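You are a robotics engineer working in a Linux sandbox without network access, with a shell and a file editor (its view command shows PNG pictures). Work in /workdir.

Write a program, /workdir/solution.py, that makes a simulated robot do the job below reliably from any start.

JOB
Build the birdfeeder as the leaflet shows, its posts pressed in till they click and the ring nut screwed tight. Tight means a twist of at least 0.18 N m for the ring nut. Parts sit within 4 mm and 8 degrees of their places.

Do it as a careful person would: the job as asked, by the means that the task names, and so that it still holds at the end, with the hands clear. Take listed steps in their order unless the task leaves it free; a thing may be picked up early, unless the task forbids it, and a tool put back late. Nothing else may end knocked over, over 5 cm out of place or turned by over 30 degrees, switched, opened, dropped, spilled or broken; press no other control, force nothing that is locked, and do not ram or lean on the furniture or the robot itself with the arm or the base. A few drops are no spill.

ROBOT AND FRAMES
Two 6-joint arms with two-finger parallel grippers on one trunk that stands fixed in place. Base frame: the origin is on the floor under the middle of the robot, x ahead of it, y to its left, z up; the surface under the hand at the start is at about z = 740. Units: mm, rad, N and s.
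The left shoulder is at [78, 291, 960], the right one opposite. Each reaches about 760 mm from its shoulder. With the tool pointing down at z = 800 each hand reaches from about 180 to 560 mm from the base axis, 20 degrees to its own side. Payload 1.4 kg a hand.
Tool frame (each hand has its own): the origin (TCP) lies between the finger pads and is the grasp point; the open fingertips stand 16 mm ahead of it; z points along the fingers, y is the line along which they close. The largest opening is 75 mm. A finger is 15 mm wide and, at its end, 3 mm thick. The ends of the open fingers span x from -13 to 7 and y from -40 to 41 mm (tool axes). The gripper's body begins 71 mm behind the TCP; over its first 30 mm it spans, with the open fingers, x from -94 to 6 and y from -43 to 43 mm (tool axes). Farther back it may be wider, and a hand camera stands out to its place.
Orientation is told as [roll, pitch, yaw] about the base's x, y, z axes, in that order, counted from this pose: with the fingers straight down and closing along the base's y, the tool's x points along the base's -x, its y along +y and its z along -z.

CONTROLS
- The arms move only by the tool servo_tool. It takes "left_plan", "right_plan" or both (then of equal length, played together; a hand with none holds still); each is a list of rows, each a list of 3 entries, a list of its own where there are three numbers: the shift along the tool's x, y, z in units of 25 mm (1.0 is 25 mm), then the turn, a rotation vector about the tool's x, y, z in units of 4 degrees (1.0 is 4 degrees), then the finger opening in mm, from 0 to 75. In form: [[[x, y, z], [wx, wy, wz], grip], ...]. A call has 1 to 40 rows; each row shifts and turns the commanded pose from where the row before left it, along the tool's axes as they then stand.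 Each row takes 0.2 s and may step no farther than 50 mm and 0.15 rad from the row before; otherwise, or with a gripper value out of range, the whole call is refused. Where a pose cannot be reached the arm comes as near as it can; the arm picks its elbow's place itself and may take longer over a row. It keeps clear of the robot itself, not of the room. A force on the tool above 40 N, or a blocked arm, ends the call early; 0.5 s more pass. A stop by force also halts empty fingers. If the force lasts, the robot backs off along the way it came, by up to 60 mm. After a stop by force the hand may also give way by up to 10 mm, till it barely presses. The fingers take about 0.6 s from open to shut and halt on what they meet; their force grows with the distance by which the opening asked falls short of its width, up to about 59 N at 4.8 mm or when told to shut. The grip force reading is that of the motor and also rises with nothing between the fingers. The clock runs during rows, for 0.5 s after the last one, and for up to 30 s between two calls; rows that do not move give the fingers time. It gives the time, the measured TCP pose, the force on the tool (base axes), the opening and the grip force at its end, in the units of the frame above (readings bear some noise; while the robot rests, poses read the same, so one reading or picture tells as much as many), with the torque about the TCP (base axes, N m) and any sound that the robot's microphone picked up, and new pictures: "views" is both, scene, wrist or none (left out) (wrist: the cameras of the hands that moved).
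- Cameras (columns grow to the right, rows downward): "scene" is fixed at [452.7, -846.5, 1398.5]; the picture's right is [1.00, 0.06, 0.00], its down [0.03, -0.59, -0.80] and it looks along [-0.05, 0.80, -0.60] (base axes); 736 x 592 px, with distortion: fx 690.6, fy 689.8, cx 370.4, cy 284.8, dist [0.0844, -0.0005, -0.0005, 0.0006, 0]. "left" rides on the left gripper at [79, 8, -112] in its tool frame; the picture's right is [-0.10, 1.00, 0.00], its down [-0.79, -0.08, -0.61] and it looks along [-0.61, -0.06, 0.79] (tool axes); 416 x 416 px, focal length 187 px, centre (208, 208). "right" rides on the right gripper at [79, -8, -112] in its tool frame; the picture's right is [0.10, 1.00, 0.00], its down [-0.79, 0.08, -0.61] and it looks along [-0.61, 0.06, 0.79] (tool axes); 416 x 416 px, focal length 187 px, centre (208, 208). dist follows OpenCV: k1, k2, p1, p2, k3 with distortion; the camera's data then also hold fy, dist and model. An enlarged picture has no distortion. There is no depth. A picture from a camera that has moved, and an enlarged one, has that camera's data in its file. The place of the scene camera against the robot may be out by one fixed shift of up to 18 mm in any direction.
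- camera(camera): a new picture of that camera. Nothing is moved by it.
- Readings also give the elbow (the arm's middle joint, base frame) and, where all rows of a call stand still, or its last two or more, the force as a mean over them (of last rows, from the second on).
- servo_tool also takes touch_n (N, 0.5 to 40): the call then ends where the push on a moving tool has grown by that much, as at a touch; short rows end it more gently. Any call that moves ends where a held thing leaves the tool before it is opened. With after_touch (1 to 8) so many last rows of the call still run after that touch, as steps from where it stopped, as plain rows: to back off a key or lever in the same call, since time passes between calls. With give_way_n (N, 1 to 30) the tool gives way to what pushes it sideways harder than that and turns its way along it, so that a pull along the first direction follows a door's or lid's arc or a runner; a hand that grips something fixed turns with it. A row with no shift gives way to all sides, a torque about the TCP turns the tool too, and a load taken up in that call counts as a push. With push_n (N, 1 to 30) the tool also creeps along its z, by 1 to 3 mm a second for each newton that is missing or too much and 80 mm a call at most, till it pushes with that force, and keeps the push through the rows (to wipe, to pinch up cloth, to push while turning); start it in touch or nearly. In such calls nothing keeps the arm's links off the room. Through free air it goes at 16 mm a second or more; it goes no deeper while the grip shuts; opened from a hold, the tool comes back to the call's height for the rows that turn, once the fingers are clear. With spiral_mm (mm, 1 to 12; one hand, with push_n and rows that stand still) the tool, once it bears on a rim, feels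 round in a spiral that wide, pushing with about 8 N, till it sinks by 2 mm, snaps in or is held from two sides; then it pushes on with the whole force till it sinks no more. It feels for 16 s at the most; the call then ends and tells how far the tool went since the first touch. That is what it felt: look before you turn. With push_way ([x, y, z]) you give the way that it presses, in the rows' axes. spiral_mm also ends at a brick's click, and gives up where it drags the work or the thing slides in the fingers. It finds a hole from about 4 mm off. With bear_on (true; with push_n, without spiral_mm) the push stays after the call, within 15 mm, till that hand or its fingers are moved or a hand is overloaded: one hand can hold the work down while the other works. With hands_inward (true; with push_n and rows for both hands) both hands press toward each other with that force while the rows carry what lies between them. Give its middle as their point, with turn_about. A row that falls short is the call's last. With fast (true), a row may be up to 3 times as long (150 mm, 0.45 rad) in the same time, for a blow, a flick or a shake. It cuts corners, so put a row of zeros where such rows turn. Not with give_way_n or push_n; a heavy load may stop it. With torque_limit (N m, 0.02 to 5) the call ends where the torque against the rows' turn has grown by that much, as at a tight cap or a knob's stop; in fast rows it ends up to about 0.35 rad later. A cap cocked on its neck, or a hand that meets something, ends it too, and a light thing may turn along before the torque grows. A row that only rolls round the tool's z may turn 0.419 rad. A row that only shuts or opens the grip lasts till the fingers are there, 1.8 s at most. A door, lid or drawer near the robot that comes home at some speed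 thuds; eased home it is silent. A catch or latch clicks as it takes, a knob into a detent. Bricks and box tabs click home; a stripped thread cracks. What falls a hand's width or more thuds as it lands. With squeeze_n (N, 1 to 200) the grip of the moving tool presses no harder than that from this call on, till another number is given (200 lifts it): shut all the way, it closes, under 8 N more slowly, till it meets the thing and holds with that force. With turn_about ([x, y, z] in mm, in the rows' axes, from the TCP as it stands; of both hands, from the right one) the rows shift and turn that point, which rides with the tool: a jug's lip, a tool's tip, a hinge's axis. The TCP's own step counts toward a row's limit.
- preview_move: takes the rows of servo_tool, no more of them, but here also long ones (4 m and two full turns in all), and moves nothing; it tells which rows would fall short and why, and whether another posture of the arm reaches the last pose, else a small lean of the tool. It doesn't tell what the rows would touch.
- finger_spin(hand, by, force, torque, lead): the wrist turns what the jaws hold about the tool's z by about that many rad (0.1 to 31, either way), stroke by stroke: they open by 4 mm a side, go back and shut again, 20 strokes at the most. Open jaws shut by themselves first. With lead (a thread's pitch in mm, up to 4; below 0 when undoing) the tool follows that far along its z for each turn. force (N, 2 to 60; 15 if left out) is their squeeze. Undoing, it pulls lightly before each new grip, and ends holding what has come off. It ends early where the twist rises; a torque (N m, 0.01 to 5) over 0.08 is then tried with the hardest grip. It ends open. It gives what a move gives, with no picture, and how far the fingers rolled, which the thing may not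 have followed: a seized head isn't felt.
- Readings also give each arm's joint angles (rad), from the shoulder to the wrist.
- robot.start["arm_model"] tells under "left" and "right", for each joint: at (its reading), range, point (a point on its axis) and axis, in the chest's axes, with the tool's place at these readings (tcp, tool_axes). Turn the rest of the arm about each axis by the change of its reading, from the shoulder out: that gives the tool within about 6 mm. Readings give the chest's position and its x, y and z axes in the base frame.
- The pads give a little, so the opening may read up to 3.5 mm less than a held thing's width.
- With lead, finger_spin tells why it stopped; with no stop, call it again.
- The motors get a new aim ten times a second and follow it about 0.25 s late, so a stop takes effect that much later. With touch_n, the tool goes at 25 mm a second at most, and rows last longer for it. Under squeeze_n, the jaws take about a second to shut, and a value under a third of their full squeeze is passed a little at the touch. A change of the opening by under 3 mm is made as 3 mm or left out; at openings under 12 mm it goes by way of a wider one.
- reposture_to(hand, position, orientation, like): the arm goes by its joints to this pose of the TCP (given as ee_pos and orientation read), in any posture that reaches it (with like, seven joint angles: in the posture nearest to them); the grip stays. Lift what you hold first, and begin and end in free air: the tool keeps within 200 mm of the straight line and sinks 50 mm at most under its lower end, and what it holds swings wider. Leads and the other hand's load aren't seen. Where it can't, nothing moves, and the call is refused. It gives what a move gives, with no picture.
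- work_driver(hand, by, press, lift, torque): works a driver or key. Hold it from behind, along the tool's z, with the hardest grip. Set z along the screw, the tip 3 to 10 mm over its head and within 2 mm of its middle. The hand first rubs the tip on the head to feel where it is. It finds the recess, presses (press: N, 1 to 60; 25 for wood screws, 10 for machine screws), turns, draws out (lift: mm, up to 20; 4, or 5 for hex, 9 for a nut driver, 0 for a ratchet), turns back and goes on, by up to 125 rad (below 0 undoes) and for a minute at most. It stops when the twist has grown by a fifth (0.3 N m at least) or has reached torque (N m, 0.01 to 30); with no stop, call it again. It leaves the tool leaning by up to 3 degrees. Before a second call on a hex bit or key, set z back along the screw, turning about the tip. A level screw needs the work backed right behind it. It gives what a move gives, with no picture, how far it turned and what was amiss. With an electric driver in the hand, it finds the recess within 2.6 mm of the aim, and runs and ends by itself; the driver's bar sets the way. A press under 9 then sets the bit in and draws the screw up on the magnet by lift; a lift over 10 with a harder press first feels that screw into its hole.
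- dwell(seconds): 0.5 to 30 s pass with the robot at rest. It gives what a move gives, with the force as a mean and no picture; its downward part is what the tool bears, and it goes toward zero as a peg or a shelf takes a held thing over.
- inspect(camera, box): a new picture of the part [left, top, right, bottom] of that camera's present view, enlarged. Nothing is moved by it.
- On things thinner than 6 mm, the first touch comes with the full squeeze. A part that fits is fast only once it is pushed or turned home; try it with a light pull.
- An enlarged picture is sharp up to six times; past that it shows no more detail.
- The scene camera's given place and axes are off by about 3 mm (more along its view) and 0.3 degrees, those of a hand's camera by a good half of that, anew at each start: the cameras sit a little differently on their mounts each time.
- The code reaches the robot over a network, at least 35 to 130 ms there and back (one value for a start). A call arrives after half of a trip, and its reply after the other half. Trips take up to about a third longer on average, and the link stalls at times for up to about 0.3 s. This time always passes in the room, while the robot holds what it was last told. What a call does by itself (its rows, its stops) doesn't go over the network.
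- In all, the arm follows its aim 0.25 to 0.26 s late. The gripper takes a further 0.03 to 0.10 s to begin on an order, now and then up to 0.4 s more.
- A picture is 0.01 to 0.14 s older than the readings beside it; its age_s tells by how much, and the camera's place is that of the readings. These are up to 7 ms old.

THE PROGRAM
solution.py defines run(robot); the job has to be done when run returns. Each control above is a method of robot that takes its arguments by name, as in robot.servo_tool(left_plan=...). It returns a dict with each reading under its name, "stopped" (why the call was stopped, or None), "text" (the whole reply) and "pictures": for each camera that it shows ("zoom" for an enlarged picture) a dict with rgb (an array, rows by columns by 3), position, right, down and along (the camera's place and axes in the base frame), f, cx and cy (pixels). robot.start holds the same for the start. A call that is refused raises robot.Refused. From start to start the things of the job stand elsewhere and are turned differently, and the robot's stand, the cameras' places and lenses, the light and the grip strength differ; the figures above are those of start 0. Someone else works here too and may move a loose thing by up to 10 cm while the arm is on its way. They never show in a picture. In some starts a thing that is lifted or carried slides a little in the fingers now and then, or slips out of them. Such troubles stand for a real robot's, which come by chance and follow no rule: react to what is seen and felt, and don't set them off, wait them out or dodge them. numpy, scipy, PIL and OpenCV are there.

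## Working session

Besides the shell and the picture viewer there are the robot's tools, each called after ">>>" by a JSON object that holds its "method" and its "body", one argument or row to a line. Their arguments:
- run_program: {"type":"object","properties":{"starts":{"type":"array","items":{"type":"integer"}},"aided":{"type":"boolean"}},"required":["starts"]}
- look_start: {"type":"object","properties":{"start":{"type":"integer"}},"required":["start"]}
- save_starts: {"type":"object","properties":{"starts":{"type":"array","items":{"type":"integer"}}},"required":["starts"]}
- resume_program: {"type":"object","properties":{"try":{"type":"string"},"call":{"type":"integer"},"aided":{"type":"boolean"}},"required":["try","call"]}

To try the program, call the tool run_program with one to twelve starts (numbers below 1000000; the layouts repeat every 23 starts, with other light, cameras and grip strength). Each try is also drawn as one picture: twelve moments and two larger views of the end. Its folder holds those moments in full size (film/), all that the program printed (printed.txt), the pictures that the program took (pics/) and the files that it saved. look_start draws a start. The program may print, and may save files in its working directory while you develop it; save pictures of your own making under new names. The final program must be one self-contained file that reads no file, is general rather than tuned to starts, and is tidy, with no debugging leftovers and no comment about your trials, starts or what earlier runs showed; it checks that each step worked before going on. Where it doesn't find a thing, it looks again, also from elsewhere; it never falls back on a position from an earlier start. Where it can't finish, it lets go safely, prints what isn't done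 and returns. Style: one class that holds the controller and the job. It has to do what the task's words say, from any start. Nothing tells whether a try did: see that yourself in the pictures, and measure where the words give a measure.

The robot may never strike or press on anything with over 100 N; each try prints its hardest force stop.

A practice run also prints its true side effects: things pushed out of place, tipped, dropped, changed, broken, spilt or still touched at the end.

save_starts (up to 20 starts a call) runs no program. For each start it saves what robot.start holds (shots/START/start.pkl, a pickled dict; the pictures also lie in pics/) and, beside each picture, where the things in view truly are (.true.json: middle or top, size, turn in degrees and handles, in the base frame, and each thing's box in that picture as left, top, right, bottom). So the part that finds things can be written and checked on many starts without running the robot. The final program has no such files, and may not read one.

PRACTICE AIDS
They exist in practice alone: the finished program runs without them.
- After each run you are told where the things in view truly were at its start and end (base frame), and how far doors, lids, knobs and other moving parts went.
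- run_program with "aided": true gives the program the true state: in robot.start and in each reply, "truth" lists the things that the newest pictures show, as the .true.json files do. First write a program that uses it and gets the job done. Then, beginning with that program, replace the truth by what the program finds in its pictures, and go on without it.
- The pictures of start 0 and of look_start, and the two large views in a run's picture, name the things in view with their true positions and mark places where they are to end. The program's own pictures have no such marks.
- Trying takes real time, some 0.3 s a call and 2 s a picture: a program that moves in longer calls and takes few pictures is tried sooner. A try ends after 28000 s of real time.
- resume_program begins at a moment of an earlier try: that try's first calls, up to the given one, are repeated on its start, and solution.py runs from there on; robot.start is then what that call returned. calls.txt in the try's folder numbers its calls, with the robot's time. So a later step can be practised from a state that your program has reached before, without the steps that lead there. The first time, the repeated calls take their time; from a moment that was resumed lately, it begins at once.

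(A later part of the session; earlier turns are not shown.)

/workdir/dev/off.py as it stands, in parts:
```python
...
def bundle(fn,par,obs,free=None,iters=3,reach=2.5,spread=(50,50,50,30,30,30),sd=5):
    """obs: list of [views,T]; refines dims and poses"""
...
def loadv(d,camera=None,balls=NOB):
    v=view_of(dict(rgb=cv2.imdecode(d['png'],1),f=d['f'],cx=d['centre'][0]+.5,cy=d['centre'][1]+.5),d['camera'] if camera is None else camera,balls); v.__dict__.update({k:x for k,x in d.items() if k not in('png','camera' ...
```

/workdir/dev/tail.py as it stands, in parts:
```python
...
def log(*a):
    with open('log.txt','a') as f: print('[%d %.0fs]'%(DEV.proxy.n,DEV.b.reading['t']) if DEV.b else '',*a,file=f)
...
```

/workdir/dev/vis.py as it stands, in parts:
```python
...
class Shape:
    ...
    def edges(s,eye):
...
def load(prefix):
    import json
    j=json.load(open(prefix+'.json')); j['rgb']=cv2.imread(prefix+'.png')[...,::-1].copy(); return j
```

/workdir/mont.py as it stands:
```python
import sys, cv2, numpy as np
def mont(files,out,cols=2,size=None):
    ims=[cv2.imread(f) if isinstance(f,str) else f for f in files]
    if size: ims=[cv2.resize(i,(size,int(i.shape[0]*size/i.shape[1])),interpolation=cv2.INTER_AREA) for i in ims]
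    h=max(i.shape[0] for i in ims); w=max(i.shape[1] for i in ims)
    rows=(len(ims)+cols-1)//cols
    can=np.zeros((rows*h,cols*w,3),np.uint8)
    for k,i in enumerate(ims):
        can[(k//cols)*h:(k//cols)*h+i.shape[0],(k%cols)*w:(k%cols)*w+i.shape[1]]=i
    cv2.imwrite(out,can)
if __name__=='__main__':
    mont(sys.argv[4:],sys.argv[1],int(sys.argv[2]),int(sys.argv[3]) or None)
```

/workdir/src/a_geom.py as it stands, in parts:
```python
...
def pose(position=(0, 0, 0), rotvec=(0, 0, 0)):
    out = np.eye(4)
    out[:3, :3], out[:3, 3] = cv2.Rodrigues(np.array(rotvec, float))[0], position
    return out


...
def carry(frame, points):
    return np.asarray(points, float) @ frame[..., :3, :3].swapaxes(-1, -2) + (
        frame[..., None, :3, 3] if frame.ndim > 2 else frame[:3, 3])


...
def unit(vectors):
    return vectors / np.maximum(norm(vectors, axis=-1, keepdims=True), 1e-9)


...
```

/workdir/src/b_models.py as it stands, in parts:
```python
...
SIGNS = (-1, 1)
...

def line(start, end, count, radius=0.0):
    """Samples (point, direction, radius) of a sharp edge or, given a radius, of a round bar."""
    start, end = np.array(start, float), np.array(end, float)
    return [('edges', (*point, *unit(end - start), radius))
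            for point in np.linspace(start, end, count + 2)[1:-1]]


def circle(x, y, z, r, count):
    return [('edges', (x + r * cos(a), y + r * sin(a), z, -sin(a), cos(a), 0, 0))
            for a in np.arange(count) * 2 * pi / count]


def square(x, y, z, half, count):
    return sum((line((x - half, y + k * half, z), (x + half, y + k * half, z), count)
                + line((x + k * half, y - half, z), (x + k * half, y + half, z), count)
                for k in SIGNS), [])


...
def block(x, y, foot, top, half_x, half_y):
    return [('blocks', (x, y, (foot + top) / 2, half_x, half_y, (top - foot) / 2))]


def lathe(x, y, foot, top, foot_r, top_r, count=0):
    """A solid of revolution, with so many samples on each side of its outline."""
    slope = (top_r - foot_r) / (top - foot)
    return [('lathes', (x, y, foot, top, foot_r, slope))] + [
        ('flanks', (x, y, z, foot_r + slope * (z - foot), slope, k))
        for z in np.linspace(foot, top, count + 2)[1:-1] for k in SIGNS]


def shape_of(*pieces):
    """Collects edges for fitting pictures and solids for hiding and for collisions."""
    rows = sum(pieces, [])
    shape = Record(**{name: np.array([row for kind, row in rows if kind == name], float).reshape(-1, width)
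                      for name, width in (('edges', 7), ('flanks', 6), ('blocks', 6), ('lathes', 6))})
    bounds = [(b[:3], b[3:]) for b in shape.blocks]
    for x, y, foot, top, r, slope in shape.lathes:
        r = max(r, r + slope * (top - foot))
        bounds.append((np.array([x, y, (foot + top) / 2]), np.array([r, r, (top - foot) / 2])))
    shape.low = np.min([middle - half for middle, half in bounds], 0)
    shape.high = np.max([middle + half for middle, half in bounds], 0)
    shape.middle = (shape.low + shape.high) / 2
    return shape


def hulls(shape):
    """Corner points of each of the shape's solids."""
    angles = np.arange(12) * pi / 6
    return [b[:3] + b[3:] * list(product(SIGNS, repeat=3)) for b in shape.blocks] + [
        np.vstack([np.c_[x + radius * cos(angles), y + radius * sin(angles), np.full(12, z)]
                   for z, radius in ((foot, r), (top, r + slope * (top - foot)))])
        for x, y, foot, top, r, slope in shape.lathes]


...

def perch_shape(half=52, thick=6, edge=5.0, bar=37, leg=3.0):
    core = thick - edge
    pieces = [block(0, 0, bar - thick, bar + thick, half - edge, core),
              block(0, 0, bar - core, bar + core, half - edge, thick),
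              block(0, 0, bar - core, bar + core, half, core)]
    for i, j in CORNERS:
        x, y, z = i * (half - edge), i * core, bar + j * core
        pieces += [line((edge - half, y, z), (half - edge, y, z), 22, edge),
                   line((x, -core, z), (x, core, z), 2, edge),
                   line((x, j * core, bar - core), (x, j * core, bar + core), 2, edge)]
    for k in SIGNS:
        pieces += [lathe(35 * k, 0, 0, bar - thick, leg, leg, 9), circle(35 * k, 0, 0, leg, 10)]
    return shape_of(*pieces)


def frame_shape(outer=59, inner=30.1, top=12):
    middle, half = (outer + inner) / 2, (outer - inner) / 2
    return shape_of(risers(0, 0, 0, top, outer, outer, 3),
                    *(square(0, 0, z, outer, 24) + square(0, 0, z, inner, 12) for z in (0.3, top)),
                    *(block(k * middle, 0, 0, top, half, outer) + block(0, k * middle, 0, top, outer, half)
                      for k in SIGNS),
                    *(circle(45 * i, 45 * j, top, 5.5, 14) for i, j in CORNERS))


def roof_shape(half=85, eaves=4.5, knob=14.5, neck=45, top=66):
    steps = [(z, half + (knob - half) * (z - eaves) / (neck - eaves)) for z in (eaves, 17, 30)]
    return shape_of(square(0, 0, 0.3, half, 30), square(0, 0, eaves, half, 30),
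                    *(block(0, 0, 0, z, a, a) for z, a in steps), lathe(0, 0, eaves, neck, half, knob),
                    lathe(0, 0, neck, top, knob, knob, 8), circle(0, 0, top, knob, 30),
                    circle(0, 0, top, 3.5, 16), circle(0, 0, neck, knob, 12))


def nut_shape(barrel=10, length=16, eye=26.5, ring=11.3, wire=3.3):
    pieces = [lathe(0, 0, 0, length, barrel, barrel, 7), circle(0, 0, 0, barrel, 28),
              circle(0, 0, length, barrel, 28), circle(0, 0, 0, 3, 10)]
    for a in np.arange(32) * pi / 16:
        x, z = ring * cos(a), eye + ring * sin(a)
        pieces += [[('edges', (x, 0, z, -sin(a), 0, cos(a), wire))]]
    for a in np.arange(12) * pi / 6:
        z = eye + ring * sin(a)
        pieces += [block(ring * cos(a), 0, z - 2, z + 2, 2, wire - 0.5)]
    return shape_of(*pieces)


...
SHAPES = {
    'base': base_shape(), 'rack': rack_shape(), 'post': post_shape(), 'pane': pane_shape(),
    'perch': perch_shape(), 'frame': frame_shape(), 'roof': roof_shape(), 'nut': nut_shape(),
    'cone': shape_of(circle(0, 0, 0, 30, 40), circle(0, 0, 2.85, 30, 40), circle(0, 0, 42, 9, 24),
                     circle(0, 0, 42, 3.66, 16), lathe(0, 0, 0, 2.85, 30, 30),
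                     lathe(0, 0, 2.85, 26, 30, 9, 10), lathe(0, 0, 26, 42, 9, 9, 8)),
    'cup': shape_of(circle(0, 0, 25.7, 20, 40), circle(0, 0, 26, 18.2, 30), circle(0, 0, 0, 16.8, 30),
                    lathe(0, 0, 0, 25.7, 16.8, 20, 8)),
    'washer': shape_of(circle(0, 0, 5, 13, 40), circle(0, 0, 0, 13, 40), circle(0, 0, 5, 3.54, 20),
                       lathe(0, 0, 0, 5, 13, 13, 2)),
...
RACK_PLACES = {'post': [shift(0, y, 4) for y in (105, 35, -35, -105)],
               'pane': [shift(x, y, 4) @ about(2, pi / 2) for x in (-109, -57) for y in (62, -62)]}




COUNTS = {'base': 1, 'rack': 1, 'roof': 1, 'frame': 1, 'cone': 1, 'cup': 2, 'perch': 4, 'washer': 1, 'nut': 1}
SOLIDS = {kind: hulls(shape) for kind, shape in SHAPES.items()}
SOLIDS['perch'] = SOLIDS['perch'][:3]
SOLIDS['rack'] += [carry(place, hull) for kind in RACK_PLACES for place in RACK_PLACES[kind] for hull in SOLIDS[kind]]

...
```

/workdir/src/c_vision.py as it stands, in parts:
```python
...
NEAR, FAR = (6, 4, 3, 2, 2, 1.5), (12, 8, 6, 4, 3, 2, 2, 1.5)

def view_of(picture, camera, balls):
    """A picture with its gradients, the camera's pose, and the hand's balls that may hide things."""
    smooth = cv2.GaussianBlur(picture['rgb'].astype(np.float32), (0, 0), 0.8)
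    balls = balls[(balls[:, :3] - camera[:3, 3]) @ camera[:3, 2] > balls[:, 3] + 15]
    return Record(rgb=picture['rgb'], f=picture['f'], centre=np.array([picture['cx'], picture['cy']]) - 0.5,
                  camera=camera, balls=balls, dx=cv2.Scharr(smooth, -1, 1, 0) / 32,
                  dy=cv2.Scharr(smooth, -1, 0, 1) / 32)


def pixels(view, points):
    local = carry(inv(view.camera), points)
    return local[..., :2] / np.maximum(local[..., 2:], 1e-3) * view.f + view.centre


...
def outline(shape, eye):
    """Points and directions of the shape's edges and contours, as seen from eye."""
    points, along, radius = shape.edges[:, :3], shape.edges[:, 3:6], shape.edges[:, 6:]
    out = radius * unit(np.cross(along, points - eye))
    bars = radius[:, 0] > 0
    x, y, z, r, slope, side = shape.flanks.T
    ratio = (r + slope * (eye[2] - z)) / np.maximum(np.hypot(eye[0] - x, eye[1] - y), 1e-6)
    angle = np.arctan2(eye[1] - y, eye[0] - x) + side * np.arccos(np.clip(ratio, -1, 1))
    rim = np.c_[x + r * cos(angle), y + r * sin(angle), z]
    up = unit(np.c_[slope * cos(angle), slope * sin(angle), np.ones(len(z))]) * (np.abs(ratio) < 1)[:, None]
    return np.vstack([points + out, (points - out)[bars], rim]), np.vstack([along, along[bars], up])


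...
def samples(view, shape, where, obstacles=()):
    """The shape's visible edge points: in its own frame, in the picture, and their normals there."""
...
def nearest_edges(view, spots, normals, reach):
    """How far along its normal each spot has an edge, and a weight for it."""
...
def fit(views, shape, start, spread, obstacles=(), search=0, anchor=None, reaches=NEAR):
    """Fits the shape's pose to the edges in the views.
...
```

>>> {"method": "run_program", "body": {
  "starts": [0,1]
}}

```text
start 0: the program ran to its end; ended at 275 s after 174 calls; force stops 0; side effects: none; picture: runs/012_start0/film.png
truly, at the start (base frame, mm): birdfeeder base middle [435.0, 100.0, 851.0], turned -90.0 degrees; seed cone middle [310.0, 356.0, 761.0], turned 91.0 degrees; amber pane middle [468.0, -137.0, 798.0], turned -91.0 degrees; bird perch middle [251.0, -178.0, 761.0], turned -146.0 degrees; amber pane middle [467.0, -261.0, 798.0], turned -91.0 degrees; bird perch middle [589.0, 35.0, 761.0], turned -104.0 degrees; amber pane middle [416.0, -137.0, 798.0], turned -91.0 degrees; bird perch middle [252.0, 0.0, 761.0], turned -43.0 degrees; amber pane middle [415.0, -261.0, 798.0], turned -91.0 degrees; bird perch middle [654.0, -365.0, 761.0], turned -112.0 degrees; jelly cup middle [609.0, 178.0, 753.0], turned 144.0 degrees; jelly cup middle [259.0, 202.0, 753.0], turned -123.0 degrees; top frame middle [291.0, 491.0, 746.0], turned -169.0 degrees; birdfeeder roof middle [606.0, 424.0, 773.0], turned -77.0 degrees; roof washer middle [252.0, 98.0, 742.0], turned 177.0 degrees; corner post middle [526.0, -95.0, 812.0], turned -91.0 degrees
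truly, at the end (base frame, mm): birdfeeder base middle [435.0, 100.0, 851.0], turned -90.0 degrees; seed cone middle [310.0, 356.0, 761.0], turned 91.0 degrees; amber pane middle [468.0, -137.0, 798.0], turned -91.0 degrees; bird perch middle [251.0, -178.0, 761.0], turned -146.0 degrees; amber pane middle [467.0, -261.0, 798.0], turned -91.0 degrees; bird perch middle [589.0, 35.0, 761.0], turned -104.0 degrees; amber pane middle [416.0, -137.0, 798.0], turned -91.0 degrees; bird perch middle [252.0, 0.0, 761.0], turned -43.0 degrees; amber pane middle [415.0, -261.0, 798.0], turned -91.0 degrees; bird perch middle [654.0, -365.0, 761.0], turned -112.0 degrees; jelly cup middle [609.0, 178.0, 753.0], turned 144.0 degrees; jelly cup middle [259.0, 202.0, 753.0], turned -123.0 degrees; top frame middle [291.0, 491.0, 746.0], turned -169.0 degrees; birdfeeder roof middle [606.0, 424.0, 773.0], turned -77.0 degrees; roof washer middle [252.0, 98.0, 742.0], turned 177.0 degrees; corner post middle [526.0, -95.0, 812.0], turned -91.0 degrees
EXC

start 1: the program ran to its end; ended at 593 s after 424 calls; force stops 0; side effects: none; picture: runs/012_start1/film.png
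truly, at the start (base frame, mm): birdfeeder base middle [513.0, 71.0, 851.0], turned -102.0 degrees; seed cone middle [531.0, 294.0, 761.0], turned -78.0 degrees; amber pane middle [523.0, -183.0, 798.0], turned -90.0 degrees; bird perch middle [415.0, -94.0, 761.0], turned -174.0 degrees; amber pane middle [523.0, -307.0, 798.0], turned -90.0 degrees; bird perch middle [513.0, -497.0, 761.0], turned 49.0 degrees; amber pane middle [471.0, -183.0, 798.0], turned -90.0 degrees; bird perch middle [651.0, -195.0, 761.0], turned 116.0 degrees; amber pane middle [471.0, -307.0, 798.0], turned -90.0 degrees; bird perch middle [315.0, -86.0, 761.0], turned -103.0 degrees; jelly cup middle [318.0, 60.0, 753.0], turned 82.0 degrees; jelly cup middle [390.0, 266.0, 753.0], turned 48.0 degrees; top frame middle [362.0, 489.0, 746.0], turned -22.0 degrees; birdfeeder roof middle [603.0, 452.0, 773.0], turned 88.0 degrees; roof washer middle [329.0, 297.0, 742.0], turned 50.0 degrees; corner post middle [580.0, -140.0, 812.0], turned -90.0 degrees
truly, at the end (base frame, mm): birdfeeder base middle [513.0, 71.0, 851.0], turned -102.0 degrees; seed cone middle [531.0, 294.0, 761.0], turned -78.0 degrees; amber pane middle [523.0, -183.0, 798.0], turned -90.0 degrees; bird perch middle [415.0, -94.0, 761.0], turned -174.0 degrees; amber pane middle [523.0, -307.0, 798.0], turned -90.0 degrees; bird perch middle [513.0, -497.0, 761.0], turned 49.0 degrees; amber pane middle [471.0, -183.0, 798.0], turned -90.0 degrees; bird perch middle [651.0, -195.0, 761.0], turned 116.0 degrees; amber pane middle [471.0, -307.0, 798.0], turned -90.0 degrees; jelly cup middle [318.0, 60.0, 753.0], turned 82.0 degrees; jelly cup middle [390.0, 266.0, 753.0], turned 48.0 degrees; top frame middle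 [362.0, 489.0, 746.0], turned -22.0 degrees; birdfeeder roof middle [603.0, 452.0, 773.0], turned 88.0 degrees; roof washer middle [329.0, 297.0, 742.0], turned 50.0 degrees; corner post middle [580.0, -140.0, 812.0], turned -90.0 degrees; corner post middle [580.0, -210.0, 812.0], turned -90.0 degrees
missing ['rack', 'perch']
```

```bash
cd /workdir && cut -c1-130 runs/012_start0/log.txt | grep -v "scan" | head -90; tail -12 runs/012_start0/log.txt
```

```text
[2 3s]   fit calibrate_mount other q0.91 70 [ 2.99 -1.08 -1.18 -0.03  0.01  0.04]
[4 5s]   fit calibrate_mount other q0.90 72 [ 1.04 -1.42  0.97  0.01  0.03 -0.02]
[4 5s] search ['base', 'rack']
[8 10s]   identify base OK s0.75 q0.95 696 [439.5  95.8 739.1  -0.9   0.7 -92. ]
[28 48s]   identify rack no s0.33 q0.23 38 [ 658.3 -154.5  743.5    1.5   -1.    -1.9]
[29 48s]   identify rack no s0.33 q0.29 46 [ 659.6 -194.8  740.8   -2.7   -1.4   -4.8]
[62 102s]   identify rack no s0.41 q0.27 44 [ 663.  -136.7  753.7   -0.2   -4.8    1.4]
[79 126s]   identify rack no s0.34 q0.19 25 [ 682.4 -199.4  746.9    0.8   -2.2  -13.3]
[99 158s]   identify rack no s0.33 q0.30 45 [ 656.9 -242.1  747.4   -1.    -2.5   -4.3]
[100 158s]   identify rack no s0.31 q0.17 22 [ 613.9 -267.5  743.4   -0.8   -0.8  -22.2]
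[140 227s]   identify rack no s0.30 q0.28 32 [ 617.  -340.1  741.8    0.6   -1.2   33.5]
[145 233s]   identify rack no s0.39 q0.44 54 [ 655.6 -208.8  749.3    0.8   -2.1   -2.6]
[146 233s]   identify rack no s0.37 q0.43 54 [ 658.8 -198.   749.3    0.6   -1.9    1.8]
[165 262s]   identify rack no s0.34 q0.28 22 [ 681.5 -441.6  735.7    0.6    0.4   20.2]
[166 262s]   identify rack no s0.40 q0.28 22 [ 668.4 -440.1  736.6    0.6    0.9   15.5]
[174 275s] Traceback (most recent call last):
  File "solution.py", line 1227, in run
    b.survey(); checkpoint('survey')
    ~~~~~~~~^^
  File "solution.py", line 1139, in survey
    raise RuntimeError('the base and the rack cannot be found')
RuntimeError: the base and the rack cannot be found

[165 262s]   identify rack no s0.34 q0.28 22 [ 681.5 -441.6  735.7    0.6    0.4   20.2]
[166 262s]   identify rack no s0.40 q0.28 22 [ 668.4 -440.1  736.6    0.6    0.9   15.5]
[169 269s] scan right ['rack']
[173 275s] scan left ['rack']
[174 275s] Traceback (most recent call last):
  File "solution.py", line 1227, in run
    b.survey(); checkpoint('survey')
    ~~~~~~~~^^
  File "solution.py", line 1139, in survey
    raise RuntimeError('the base and the rack cannot be found')
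RuntimeError: the base and the rack cannot be found
```

```bash
cd /workdir && cut -c1-130 runs/012_start1/log.txt | grep -v "scan\|identify rack no" | head -90
```

```text
[2 3s]   fit calibrate_mount other q0.53 41 [-1.36 -0.9  -1.71 -0.01  0.    0.  ]
[4 5s]   fit calibrate_mount other q0.89 68 [-0.34  0.37 -2.16 -0.04  0.01  0.03]
[4 5s] search ['base', 'rack']
[8 10s]   identify base OK s0.68 q0.94 645 [ 515.8   72.1  744.8   -0.1    2.4 -104.8]
[134 219s]   identify rack OK s0.30 q0.68 76 [ 776.4 -341.9  740.7    0.9   -0.8   13.1]
[134 219s] calibrate left
[138 226s]   fit calibrate base q0.91 656 [ -2.06  -3.13 -14.64   0.7   -1.32   1.24]
[140 231s]   fit calibrate base q0.93 662 [1.56 9.27 3.25 0.31 1.06 0.02]
[142 233s]   fit calibrate base q0.92 660 [ 2.74 -1.26  7.46 -0.29 -0.11  0.65]
[144 238s]   fit calibrate base q0.95 684 [-0.64 -4.21 -2.87 -0.52 -0.28  0.05]
[146 241s]   fit calibrate base q0.98 730 [ 3.15 -0.87 -0.88 -0.19 -0.24  0.08]
[148 243s]   fit calibrate base q0.94 641 [2.44 1.32 0.45 0.14 0.   0.15]
[150 246s]   fit calibrate base q0.90 634 [-0.1   0.41 -0.07 -0.09  0.14  0.04]
[152 248s]   fit calibrate base q0.93 669 [0.49 0.86 0.11 0.16 0.14 0.  ]
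[152 248s] calibrate right
[155 256s]   fit calibrate base q0.90 665 [-7.25  8.02  7.79  1.76  2.01 -0.61]
[158 261s]   fit calibrate base q0.93 675 [ 0.9   8.24  8.25  2.21 -1.35  0.03]
[161 264s]   fit calibrate base q0.93 668 [ 2.02  1.06  5.19  0.48 -0.07 -0.42]
[164 267s]   fit calibrate base q0.96 611 [ 0.78 -1.1  -0.72 -0.01 -0.12  0.  ]
[167 270s]   fit calibrate base q0.97 713 [-0.85 -1.16 -1.23 -0.06  0.28 -0.04]
[170 274s]   fit calibrate base q0.79 584 [ 0.31 -2.91  0.82 -0.15  0.15 -0.24]
[172 276s]   fit calibrate base q0.93 660 [ 0.08  0.65  0.84  0.13 -0.14  0.11]
[174 278s]   fit calibrate base q0.89 644 [-0.87  1.65  0.39  0.   -0.17  0.28]
[174 278s] search 
[178 281s]   identify roof OK s0.76 q0.69 139 [607.3 454.8 736.5   0.3  -2.6  -1.3]
[179 281s]   identify cone OK s0.71 q0.98 120 [530.2 291.3 738.5  -0.4   0.4   4.7]
[180 281s]   identify cup OK s0.85 q0.67 68 [317.3  61.3 738.   -0.1   0.1   0.7]
[181 281s]   identify perch no s0.84 q0.30 45 [419.  -39.8 742.4  84.5   4.5   5. ]
[182 281s]   identify perch OK s0.78 q0.63 94 [279.9 -66.9 742.2  71.4  56.3  61.6]
[183 281s]   identify washer OK s0.81 q0.98 83 [328.7 296.6 738.8  -0.3   0.2   4.1]
[184 281s]   identify nut no s0.67 q0.20 16 [ 594.6 -264.9  751.3   23.5  127.5  121.3]
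[185 281s]   identify nut no s0.57 q0.32 12 [ 597.7 -265.9  750.4    1.8 -128.2 -125.3]
[189 292s]   identify cup OK s0.88 q0.67 68 [387.2 270.  738.1   0.5   0.2   2.1]
[190 292s]   identify perch no s0.84 q0.47 76 [430.1 -32.9 742.3  84.3   4.3   4.6]
[191 292s]   identify nut no s0.85 q0.55 52 [420.1 350.  750.7  78.6  55.3  45.4]
[192 292s]   identify nut no s0.57 q0.09 8 [ 413.2 -104.7  751.8   64.2  -66.1   74.8]
[198 301s]   identify perch no s0.81 q0.38 50 [ 431.9 -118.6  743.2    5.6 -118.5 -129.5]
[199 301s]   identify nut no s0.86 q0.58 62 [421.1 342.8 754.1  82.7  60.4  52.3]
[200 301s]   identify nut no s0.68 q0.18 17 [ 502.4 -216.3  750.9   32.    87.7   29.9]
[205 313s]   identify frame no s0.29 q0.29 71 [ 556.5 -312.8  741.    -0.7    0.2   16. ]
[206 313s]   identify frame no s0.29 q0.31 76 [ 557.8 -317.5  739.9   -0.1    0.1   16.1]
[207 313s]   identify perch no s0.77 q0.28 48 [ 355.2 -138.5  743.2   58.1  -75.1  -81.4]
[208 313s]   identify perch no s0.91 q0.51 86 [ 418.9 -101.8  744.6   84.3    4.     4.7]
[209 313s]   identify nut no s0.69 q0.28 26 [ 593.9 -112.6  750.9   80.3   46.3   -4.8]
[210 313s]   identify nut no s0.68 q0.43 24 [ 493.7 -108.6  748.8   92.3  -38.7  -84.9]
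[217 326s]   identify perch no s0.81 q0.35 47 [ 582.8 -517.4  742.5   42.5  -93.8 -101.5]
[218 326s]   identify nut no s0.47 q0.39 38 [ 225.7 -172.5  751.2  -66.6  -63.7  -75.9]
[219 326s]   identify nut no s0.54 q0.43 38 [227.2 238.  750.  -35.9 106.9 101.5]
[226 337s]   identify frame no s0.42 q0.31 84 [ 707.5 -634.4  740.2   -0.5   -0.1   27.3]
[227 337s]   identify frame no s0.40 q0.35 95 [ 681.4 -640.7  736.9   -0.6    0.3   20.7]
[228 337s]   identify perch no s0.90 q0.41 70 [ 368.1 -147.9  741.2   58.8  -74.5  -82.1]
[229 337s]   identify nut no s0.68 q0.41 28 [ 340.  -155.3  747.8   56.6  -59.3   64.3]
[230 337s]   identify nut no s0.75 q0.46 52 [424.8 362.1 753.   71.9  64.8  48.2]
[235 349s]   identify frame no s0.35 q0.15 40 [ 585.4 -159.1  740.    -0.6   -1.8   -0.9]
[236 349s]   identify frame no s0.35 q0.15 39 [ 583.8 -159.4  742.2   -0.1   -1.7   -1.1]
[237 349s]   identify perch no s0.49 q0.23 30 [ 788.1  -87.8  740.2   18.2 -110.6 -119.7]
[238 349s]   identify perch no s0.56 q0.24 35 [426.7 -30.4 742.7  84.8   2.3   2.7]
[239 349s]   identify perch no s0.52 q0.27 52 [ 718.8 -189.2  742.    75.7  -46.5  -50.9]
[240 349s]   identify nut no s0.55 q0.30 30 [ 599.6 -266.2  750.3  -19.6 -109.1 -103.9]
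[241 349s]   identify nut no s0.77 q0.21 21 [ 599.9 -147.1  747.4   51.4  -57.    61.8]
[246 364s]   identify frame no s0.22 q0.10 24 [ 607.8 -378.9  739.1    0.6   -0.1   35.8]
[247 364s]   identify perch no s0.83 q0.55 77 [ 416.9 -101.   743.1   84.4    4.     5.3]
[248 364s]   identify perch no s0.58 q0.27 41 [816.4 -78.1 742.9  80.5 -29.8 -31.3]
[249 364s]   identify perch no s0.77 q0.41 48 [ 550.8 -613.7  741.9   49.8  -88.2  -99.3]
[250 364s]   identify nut no s0.56 q0.35 30 [ 532.4 -378.6  751.2  -66.3  -59.6  -64.2]
[251 364s]   identify nut no s0.66 q0.10 9 [ 445.2 -214.6  749.8  -27.2 -113.3 -114.7]
[257 377s]   identify frame OK s0.79 q0.98 257 [359.3 489.1 735.7  -0.4   0.2  67.8]
[258 377s]   identify perch no s0.97 q0.26 50 [ 574.6 -527.   742.3   41.5  -92.8 -102. ]
[259 377s]   identify nut no s0.77 q0.41 43 [ 609.6 -208.7  740.    -1.5    1.6   34. ]
[260 377s]   identify nut OK s0.78 q0.66 59 [420.  349.  750.6  56.5  73.8  15.9]
[265 389s]   identify perch no s0.78 q0.41 57 [754.8 -53.7 739.5   0.2   0.7 142.5]
[266 389s]   identify perch no s0.87 q0.36 54 [ 293.7 -134.1  743.5   71.2   55.9   58.5]
[267 389s]   identify perch no s0.90 q0.56 85 [ 432.7 -180.   741.8    1.7 -119.6 -131.4]
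[282 407s]   identify perch no s0.98 q0.43 83 [ 511.9 -498.3  744.5   -0.4    0.1   48.6]
[283 407s]   identify perch no s0.66 q0.42 81 [ 435.3  -93.3  741.2    6.4 -118.2 -129.4]
[293 420s]   identify perch no s0.61 q0.24 28 [ 511.2 -476.7  742.5   78.9   37.1   40.5]
[298 428s]   identify perch no s0.59 q0.24 28 [ 739.8 -101.3  739.5   -0.4    0.4  130.8]
[304 434s]   identify perch no s0.97 q0.42 71 [ 512.9 -500.8  744.8   -0.3   -0.2   49. ]
[313 445s]   identify perch no s0.95 q0.53 74 [ 512.7 -499.9  743.5   -0.6    0.2   48.8]
[322 461s]   identify perch no s0.85 q0.53 101 [ 413.3  -91.1  739.1    6.  -118.3 -129.4]
[327 472s]   identify perch no s0.92 q0.45 76 [ 410.5 -107.5  741.3   84.4    3.7    4.9]
[328 472s]   identify perch no s0.57 q0.35 35 [816.7 -76.4 741.9  81.3 -26.7 -29.4]
[332 476s]   identify perch no s0.88 q0.57 85 [ 412.2 -121.6  740.4   84.2    2.8    0.8]
[333 476s]   identify perch no s0.73 q0.25 30 [ 802.7 -133.4  742.2   78.9  -36.8  -40. ]
[338 484s]   identify perch no s0.98 q0.44 74 [ 511.9 -499.2  742.5   -0.9   -0.    48.7]
[339 484s]   identify perch no s0.77 q0.34 58 [418.4 -46.8 741.9  84.9   4.3   4.8]
[344 491s]   identify perch no s0.59 q0.30 50 [815.8 -43.3 743.1  83.7 -16.7 -18. ]
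[349 498s]   identify perch no s0.96 q0.43 74 [ 504.8 -511.   741.1   78.1   36.2   40.5]
[355 504s]   identify perch no s0.89 q0.46 71 [314.  -84.1 740.6  -1.5   0.3  77.1]
[356 504s]   identify perch no s0.92 q0.32 50 [ 308.6 -128.2  741.3   71.1   56.2   63.8]
```

```bash
cd /workdir/runs/012_start1 && python3 ../../mont.py /tmp/m.png 4 416 v/0002*.jpg v/0178*.jpg v/0180*.jpg v/0191*.jpg v/0199*.jpg v/0260*.jpg v/0282*.jpg v/0355*.jpg
```

```text
(no output)
```

View /tmp/m.png

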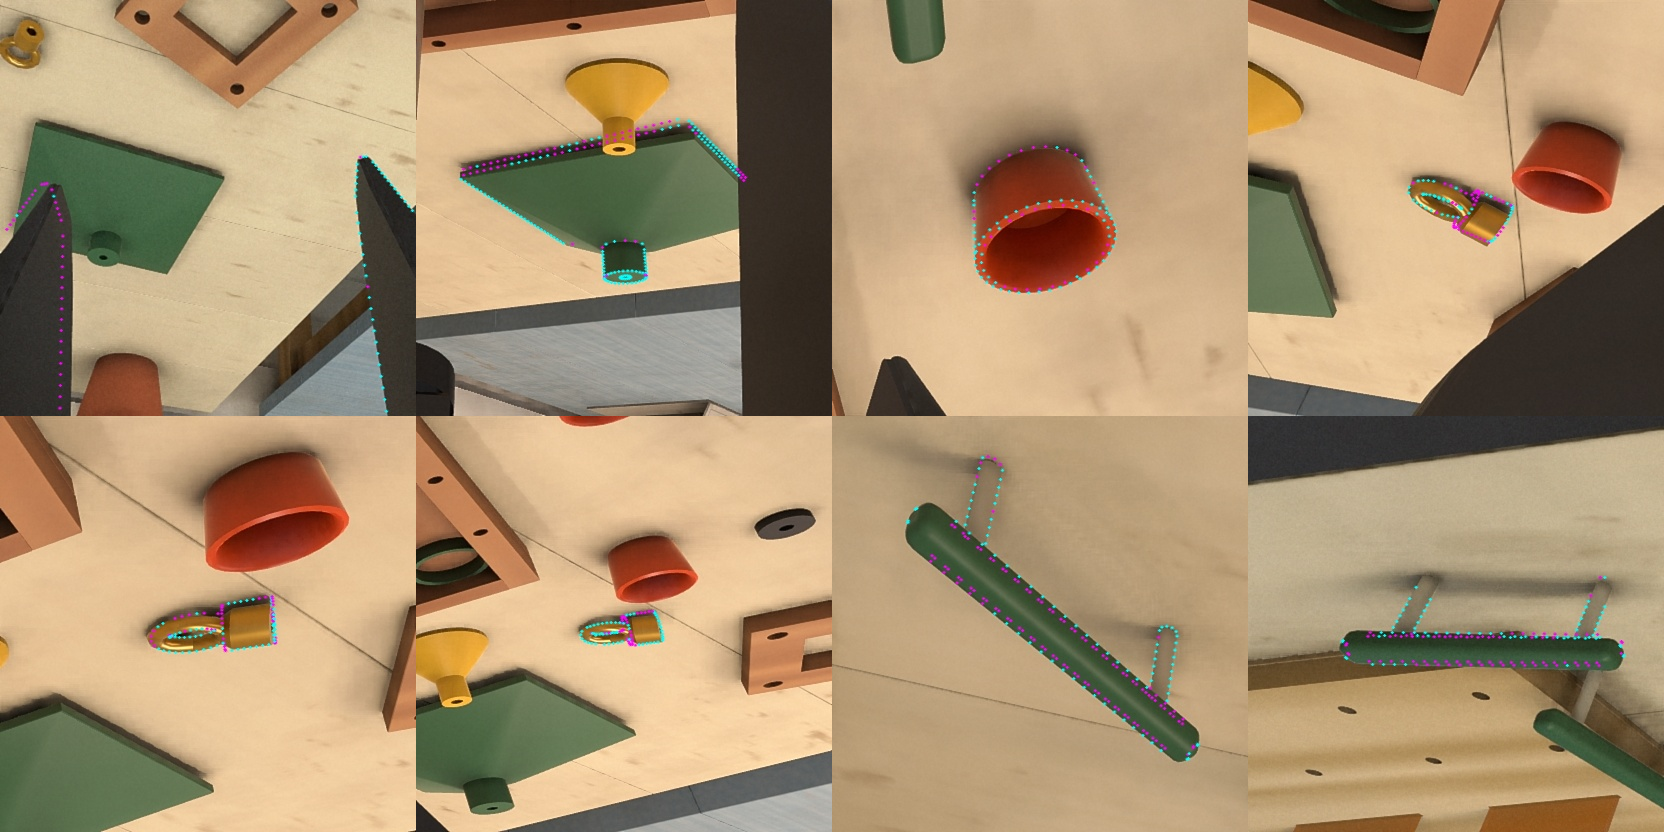

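```bash
cd /workdir && python3 - <<'E'
s=open('src/b_models.py').read()
s=s.replace('''def line(start, end, count, radius=0.0):
    """Samples (point, direction, radius) of a sharp edge or, given a radius, of a round bar."""
    start, end = np.array(start, float), np.array(end, float)
    return [('edges', (*point, *unit(end - start), radius))''','''def line(start, end, count, radius=0.0, core=0.0):
    """Samples of a sharp edge or, given a radius, of a bar that is rounded about a square core."""
    start, end = np.array(start, float), np.array(end, float)
    return [('edges', (*point, *unit(end - start), radius, core))''')
s=s.replace("-sin(a), cos(a), 0, 0))","-sin(a), cos(a), 0, 0, 0))").replace("0, cos(a), wire))","0, cos(a), wire, 0))").replace("('edges', 7)","('edges', 8)")
a=s.index('def perch_shape'); b=s.index('def frame_shape')
s=s[:a]+'''def perch_shape(half=52, thick=6, edge=4.2, bar=37, leg=2.9):
    core, end = thick - edge, half - thick
    pieces = [block(0, 0, bar - thick, bar + thick, end, core), block(0, 0, bar - core, bar + core, end, thick),
              block(0, 0, bar - 4.3, bar + 4.3, half - 2, 4.3), line((-end, 0, bar), (end, 0, bar), 30, edge, core)]
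    for k in SIGNS:
        pieces += [lathe(35 * k, 0, 0, bar - thick, leg, leg, 9), circle(35 * k, 0, 0, leg, 10),
                   line((k * end, -core, bar), (k * end, core, bar), 3, edge, core),
                   line((k * end, 0, bar - core), (k * end, 0, bar + core), 3, edge, core)]
    return shape_of(*pieces)


'''+s[b:]
a=s.index('def roof_shape'); b=s.index('def nut_shape')
s=s[:a]+'''def roof_shape(half=85, brim=2.5, eaves=7.5, knob=14.5, neck=47, top=66):
    steps = [(z, half + (knob - half) * (z - eaves) / (neck - eaves)) for z in (eaves, 20, 33)]
    return shape_of(square(0, 0, brim, half, 30), square(0, 0, eaves, half, 30),
                    *(block(0, 0, brim, z, a, a) for z, a in steps), lathe(0, 0, eaves, neck, half, knob),
                    lathe(0, 0, neck, top, knob, knob, 8), circle(0, 0, top, knob, 30),
                    circle(0, 0, top, 3.5, 16), circle(0, 0, neck, knob, 12))


def cup_shape(foot=16.8, rim=20, inner=18.2, top=25.8):
    return shape_of(circle(0, 0, top, rim, 40), circle(0, 0, top, inner, 30), circle(0, 0, 0, foot, 30),
                    lathe(0, 0, 0, top, foot, rim, 8))


'''+s[b:]
a=s.index("    'cup': shape_of("); b=s.index("    'washer': shape_of")
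s=s[:a]+s[b:]
s=s.replace("'nut': nut_shape(),","'nut': nut_shape(), 'cup': cup_shape(),")
s=s.replace("SOLIDS['rack'] += [","SOLIDS['rack'] = [")
s=s.replace('''def hulls(shape):''','''def joined(shape, *others):
    """One shape made of this one and of others, given as (shape, pose), that stand square on it."""
    pieces = []
    for part, where in ((shape, np.eye(4)),) + others:
        turn = where[:3, :3]
        pieces += [('edges', (*carry(where, e[:3]), *turn @ e[3:6], *e[6:])) for e in part.edges]
        pieces += [('flanks', (*carry(where, f[:3]), *f[3:])) for f in part.flanks]
        pieces += [('blocks', (*carry(where, b[:3]), *np.abs(turn) @ b[3:])) for b in part.blocks]
        pieces += [('lathes', (*carry(where, c[:3]), c[3] + where[2, 3], *c[4:])) for c in part.lathes]
    return shape_of(pieces)


def hulls(shape):''')
s=s.replace('''

COUNTS =''','''
FULL_RACK = joined(SHAPES['rack'], *((SHAPES[kind], place) for kind in RACK_PLACES for place in RACK_PLACES[kind]))

COUNTS =''').replace("for y in (62, -62)]}\n\n\nFULL","for y in (62, -62)]}\nFULL")
s=s.replace("SOLIDS['rack'] = [carry(place, hull) for kind in RACK_PLACES for place in RACK_PLACES[kind] for hull in SOLIDS[kind]]","SOLIDS['rack'] = hulls(FULL_RACK)[1:]")
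open('src/b_models.py','w').write(s)
s=open('src/c_vision.py').read()
s=s.replace('''    points, along, radius = shape.edges[:, :3], shape.edges[:, 3:6], shape.edges[:, 6:]
    out = radius * unit(np.cross(along, points - eye))
''','''    points, along, radius, core = np.split(shape.edges, (3, 6, 7), axis=1)
    out = unit(np.cross(along, points - eye))
    out = radius * out + core * np.sign(out.round(3))
''')
open('src/c_vision.py','w').write(s)
E
cat >> dev/off.py <<'E'
def saved(pattern,minq=0,minn=0):
    out=[]
    for f in sorted(glob.glob('/workdir/runs/'+pattern+'.pkl')):
        d=pickle.load(open(f,'rb'))
        if d['quality']>=minq and d['count']>=minn: v=loadv(d,balls=d['balls']); v.file=f; out.append(v)
    return out
def crop(v,sh,T,size=380,obstacles=()):
    uv=pixels(v,carry(T,np.vstack(hulls(sh)))).clip(0,len(v.rgb)); c=(uv.min(0)+uv.max(0))/2; half=np.ptp(uv,axis=0).max()/2+8; s=size/2/half
    M=np.array([[s,0,size/2-s*c[0]],[0,s,size/2-s*c[1]]]); im=cv2.warpAffine(v.rgb[...,::-1],M,(size,size),flags=cv2.INTER_CUBIC)
    P,uv,n=samples(v,sh,T,obstacles)
    if not len(P): return im
    d,w=nearest_edges(v,uv,n,2)
    for p,dd,ww in zip(uv*s+M[:,2],d,w): cv2.circle(im,tuple(np.round(p*16).astype(int).tolist()),16,(255,255,0) if abs(dd)<1.2 and ww>0.2 else (255,0,255),-1,cv2.LINE_AA,4)
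    return im
def refit(kind,fn,par,V,free=None,spread=(8,8,3,1,1,8),n=4,**k):
    o=[]
    for v in V:
        r=fit([v],fn(**par),v.pose,spread,search=6,reaches=FAR); o.append([[v],r.pose])
    par=bundle(fn,par,o,free,spread=spread,**k); print([round(fit(x[0],fn(**par),x[1],spread).quality,2) for x in o])
    return [crop(x[0][0],fn(**par),x[1]) for x in o[:n]]
E
cat > /tmp/f16.py <<'E'
exec(open('/workdir/dev/off.py').read())
ims=refit('cup',cup_shape,dict(foot=16.8, rim=20, inner=18.2, top=25.8),saved('012_start1/v/*id_cup',.5),['foot','inner','top'],n=1)
ims+=refit('roof',roof_shape,dict(half=85, brim=2.5, eaves=7.5, knob=14.5, neck=47, top=66),saved('012_start1/v/*id_roof',.5),['brim','eaves','neck','knob'],n=1,spread=(8,8,6,2,2,8))
V=[v for v in saved('012_start1/v/*id_perch',.4,60) if v.pose[2,2]>.9]
ims+=refit('perch',perch_shape,dict(half=52, thick=6, edge=4.2, bar=37, leg=2.9),V,['edge','leg','bar','thick'],n=2)
V=[v for v in saved('012_start1/v/*id_nut',.45,50) if norm(v.pose[:2,3]-(420,350))<20]
ims+=refit('nut',nut_shape,dict(barrel=9, length=16, eye=26.5, ring=10.6, wire=3.4),V,spread=(6,6,2,8,8,8),iters=5,reach=3)
mont(ims,'/tmp/m.png',4)
E
OMP_NUM_THREADS=1 python3 /tmp/f16.py
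```

```text
rms 0.26 in 0.77 foot=16.08(0.06) inner=17.95(0.05) top=25.94(0.09)
[np.float64(0.84), np.float64(0.73)]
rms 0.26 in 0.72 brim=2.61(0.35) eaves=7.74(0.33) neck=46.28(0.16) knob=14.57(0.07)
[np.float64(0.72)]
rms 0.17 in 0.90 edge=4.62(0.13) leg=2.98(0.01) bar=36.94(0.12) thick=6.08(0.04)
[np.float64(0.94), np.float64(0.92), np.float64(0.87), np.float64(0.89), np.float64(0.88)]
rms 0.41 in 0.63 barrel=8.85(0.03) length=16.44(0.09) eye=27.34(0.08) ring=10.87(0.04) wire=3.32(0.02)
[np.float64(0.6), np.float64(0.73), np.float64(0.52), np.float64(0.74)]
```

View /tmp/m.png

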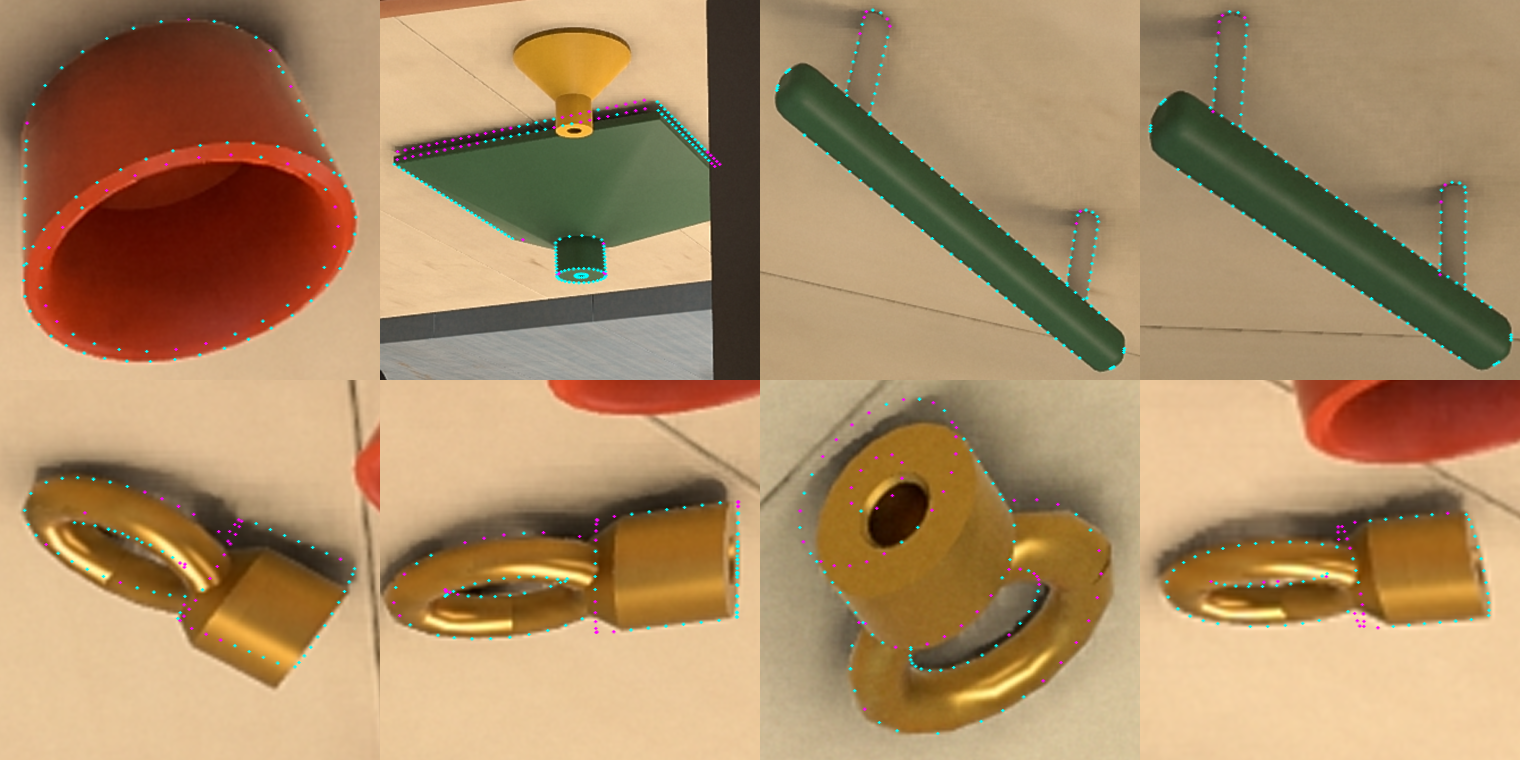

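```bash
cd /workdir && python3 - <<'E'
s=open('src/b_models.py').read()
s=s.replace("edge=4.2, bar=37, leg=2.9","edge=4.5, bar=37, leg=3.0").replace("foot=16.8, rim=20, inner=18.2, top=25.8","foot=16.1, rim=20, inner=17.9, top=25.9").replace("neck=47,","neck=46.3,")
a=s.index('def nut_shape'); b=s.index('    for a in np.arange(32)')
s=s[:a]+'''def nut_shape(barrel=8.8, length=13.5, eye=27.3, ring=10.9, wire=3.3):
    pieces = [lathe(0, 0, 0, length, barrel, barrel, 9), lathe(0, 0, length, length + 3, barrel, barrel - 3, 1),
              circle(0, 0, 0, barrel, 28), circle(0, 0, length, barrel, 12), circle(0, 0, 0, 3, 10)]
'''+s[b:]
open('src/b_models.py','w').write(s)
s=open('src/c_vision.py').read()
a=s.index('def view_of'); b=s.index('def pixels')
s=s[:a]+'''def gradients(image):
    smooth = cv2.GaussianBlur(image.astype(np.float32), (0, 0), 0.8)
    return dict(dx=cv2.Scharr(smooth, -1, 1, 0) / 32, dy=cv2.Scharr(smooth, -1, 0, 1) / 32)


def view_of(picture, camera, balls):
    """A picture with its gradients, the camera's pose, and the hand's balls that may hide things."""
    return Record(rgb=picture['rgb'], f=picture['f'], centre=np.array([picture['cx'], picture['cy']]) - 0.5,
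                  camera=camera, balls=balls[(balls[:, :3] - camera[:3, 3]) @ camera[:3, 2] > balls[:, 3] + 15],
                  **gradients(picture['rgb']))


def shadowless(view):
    """The view with gradients of hue alone."""
    return Record(**{**vars(view), **gradients(60 * np.diff(np.log(view.rgb + 12.0)))})


'''+s[b:]
open('src/c_vision.py','w').write(s)
E
cat > /tmp/f16.py <<'E'
exec(open('/workdir/dev/off.py').read())
V=[shadowless(v) for v in saved('012_start1/v/*id_nut',.45,50) if norm(v.pose[:2,3]-(420,350))<20]
ims=refit('nut',nut_shape,dict(barrel=8.8, length=13.5, eye=27.3, ring=10.9, wire=3.3),V,spread=(6,6,2,8,8,8),iters=5,reach=3)
V=[shadowless(v) for v in saved('012_start1/v/*id_roof',.5)]
ims+=refit('roof',roof_shape,dict(half=85, brim=2.5, eaves=7.5, knob=14.5, neck=46.3, top=66),V,['brim','eaves','neck','knob'],n=1,spread=(8,8,6,2,2,8))
im=np.diff(np.log(V[0].rgb+12.0))*120+128; ims.append(np.dstack([im,im[...,:1]*0+128]).clip(0,255).astype(np.uint8))
mont(ims,'/tmp/m.png',6,330)
E
OMP_NUM_THREADS=1 python3 /tmp/f16.py
```

```text
rms 0.36 in 0.78 barrel=8.40(0.02) length=12.73(0.07) eye=27.40(0.08) ring=11.58(0.04) wire=2.99(0.02)
[np.float64(0.88), np.float64(0.78), np.float64(0.8), np.float64(0.82)]
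rms 0.27 in 0.78 brim=3.62(0.41) eaves=8.70(0.35) neck=45.65(0.32) knob=14.39(0.09)
[np.float64(0.71)]
```

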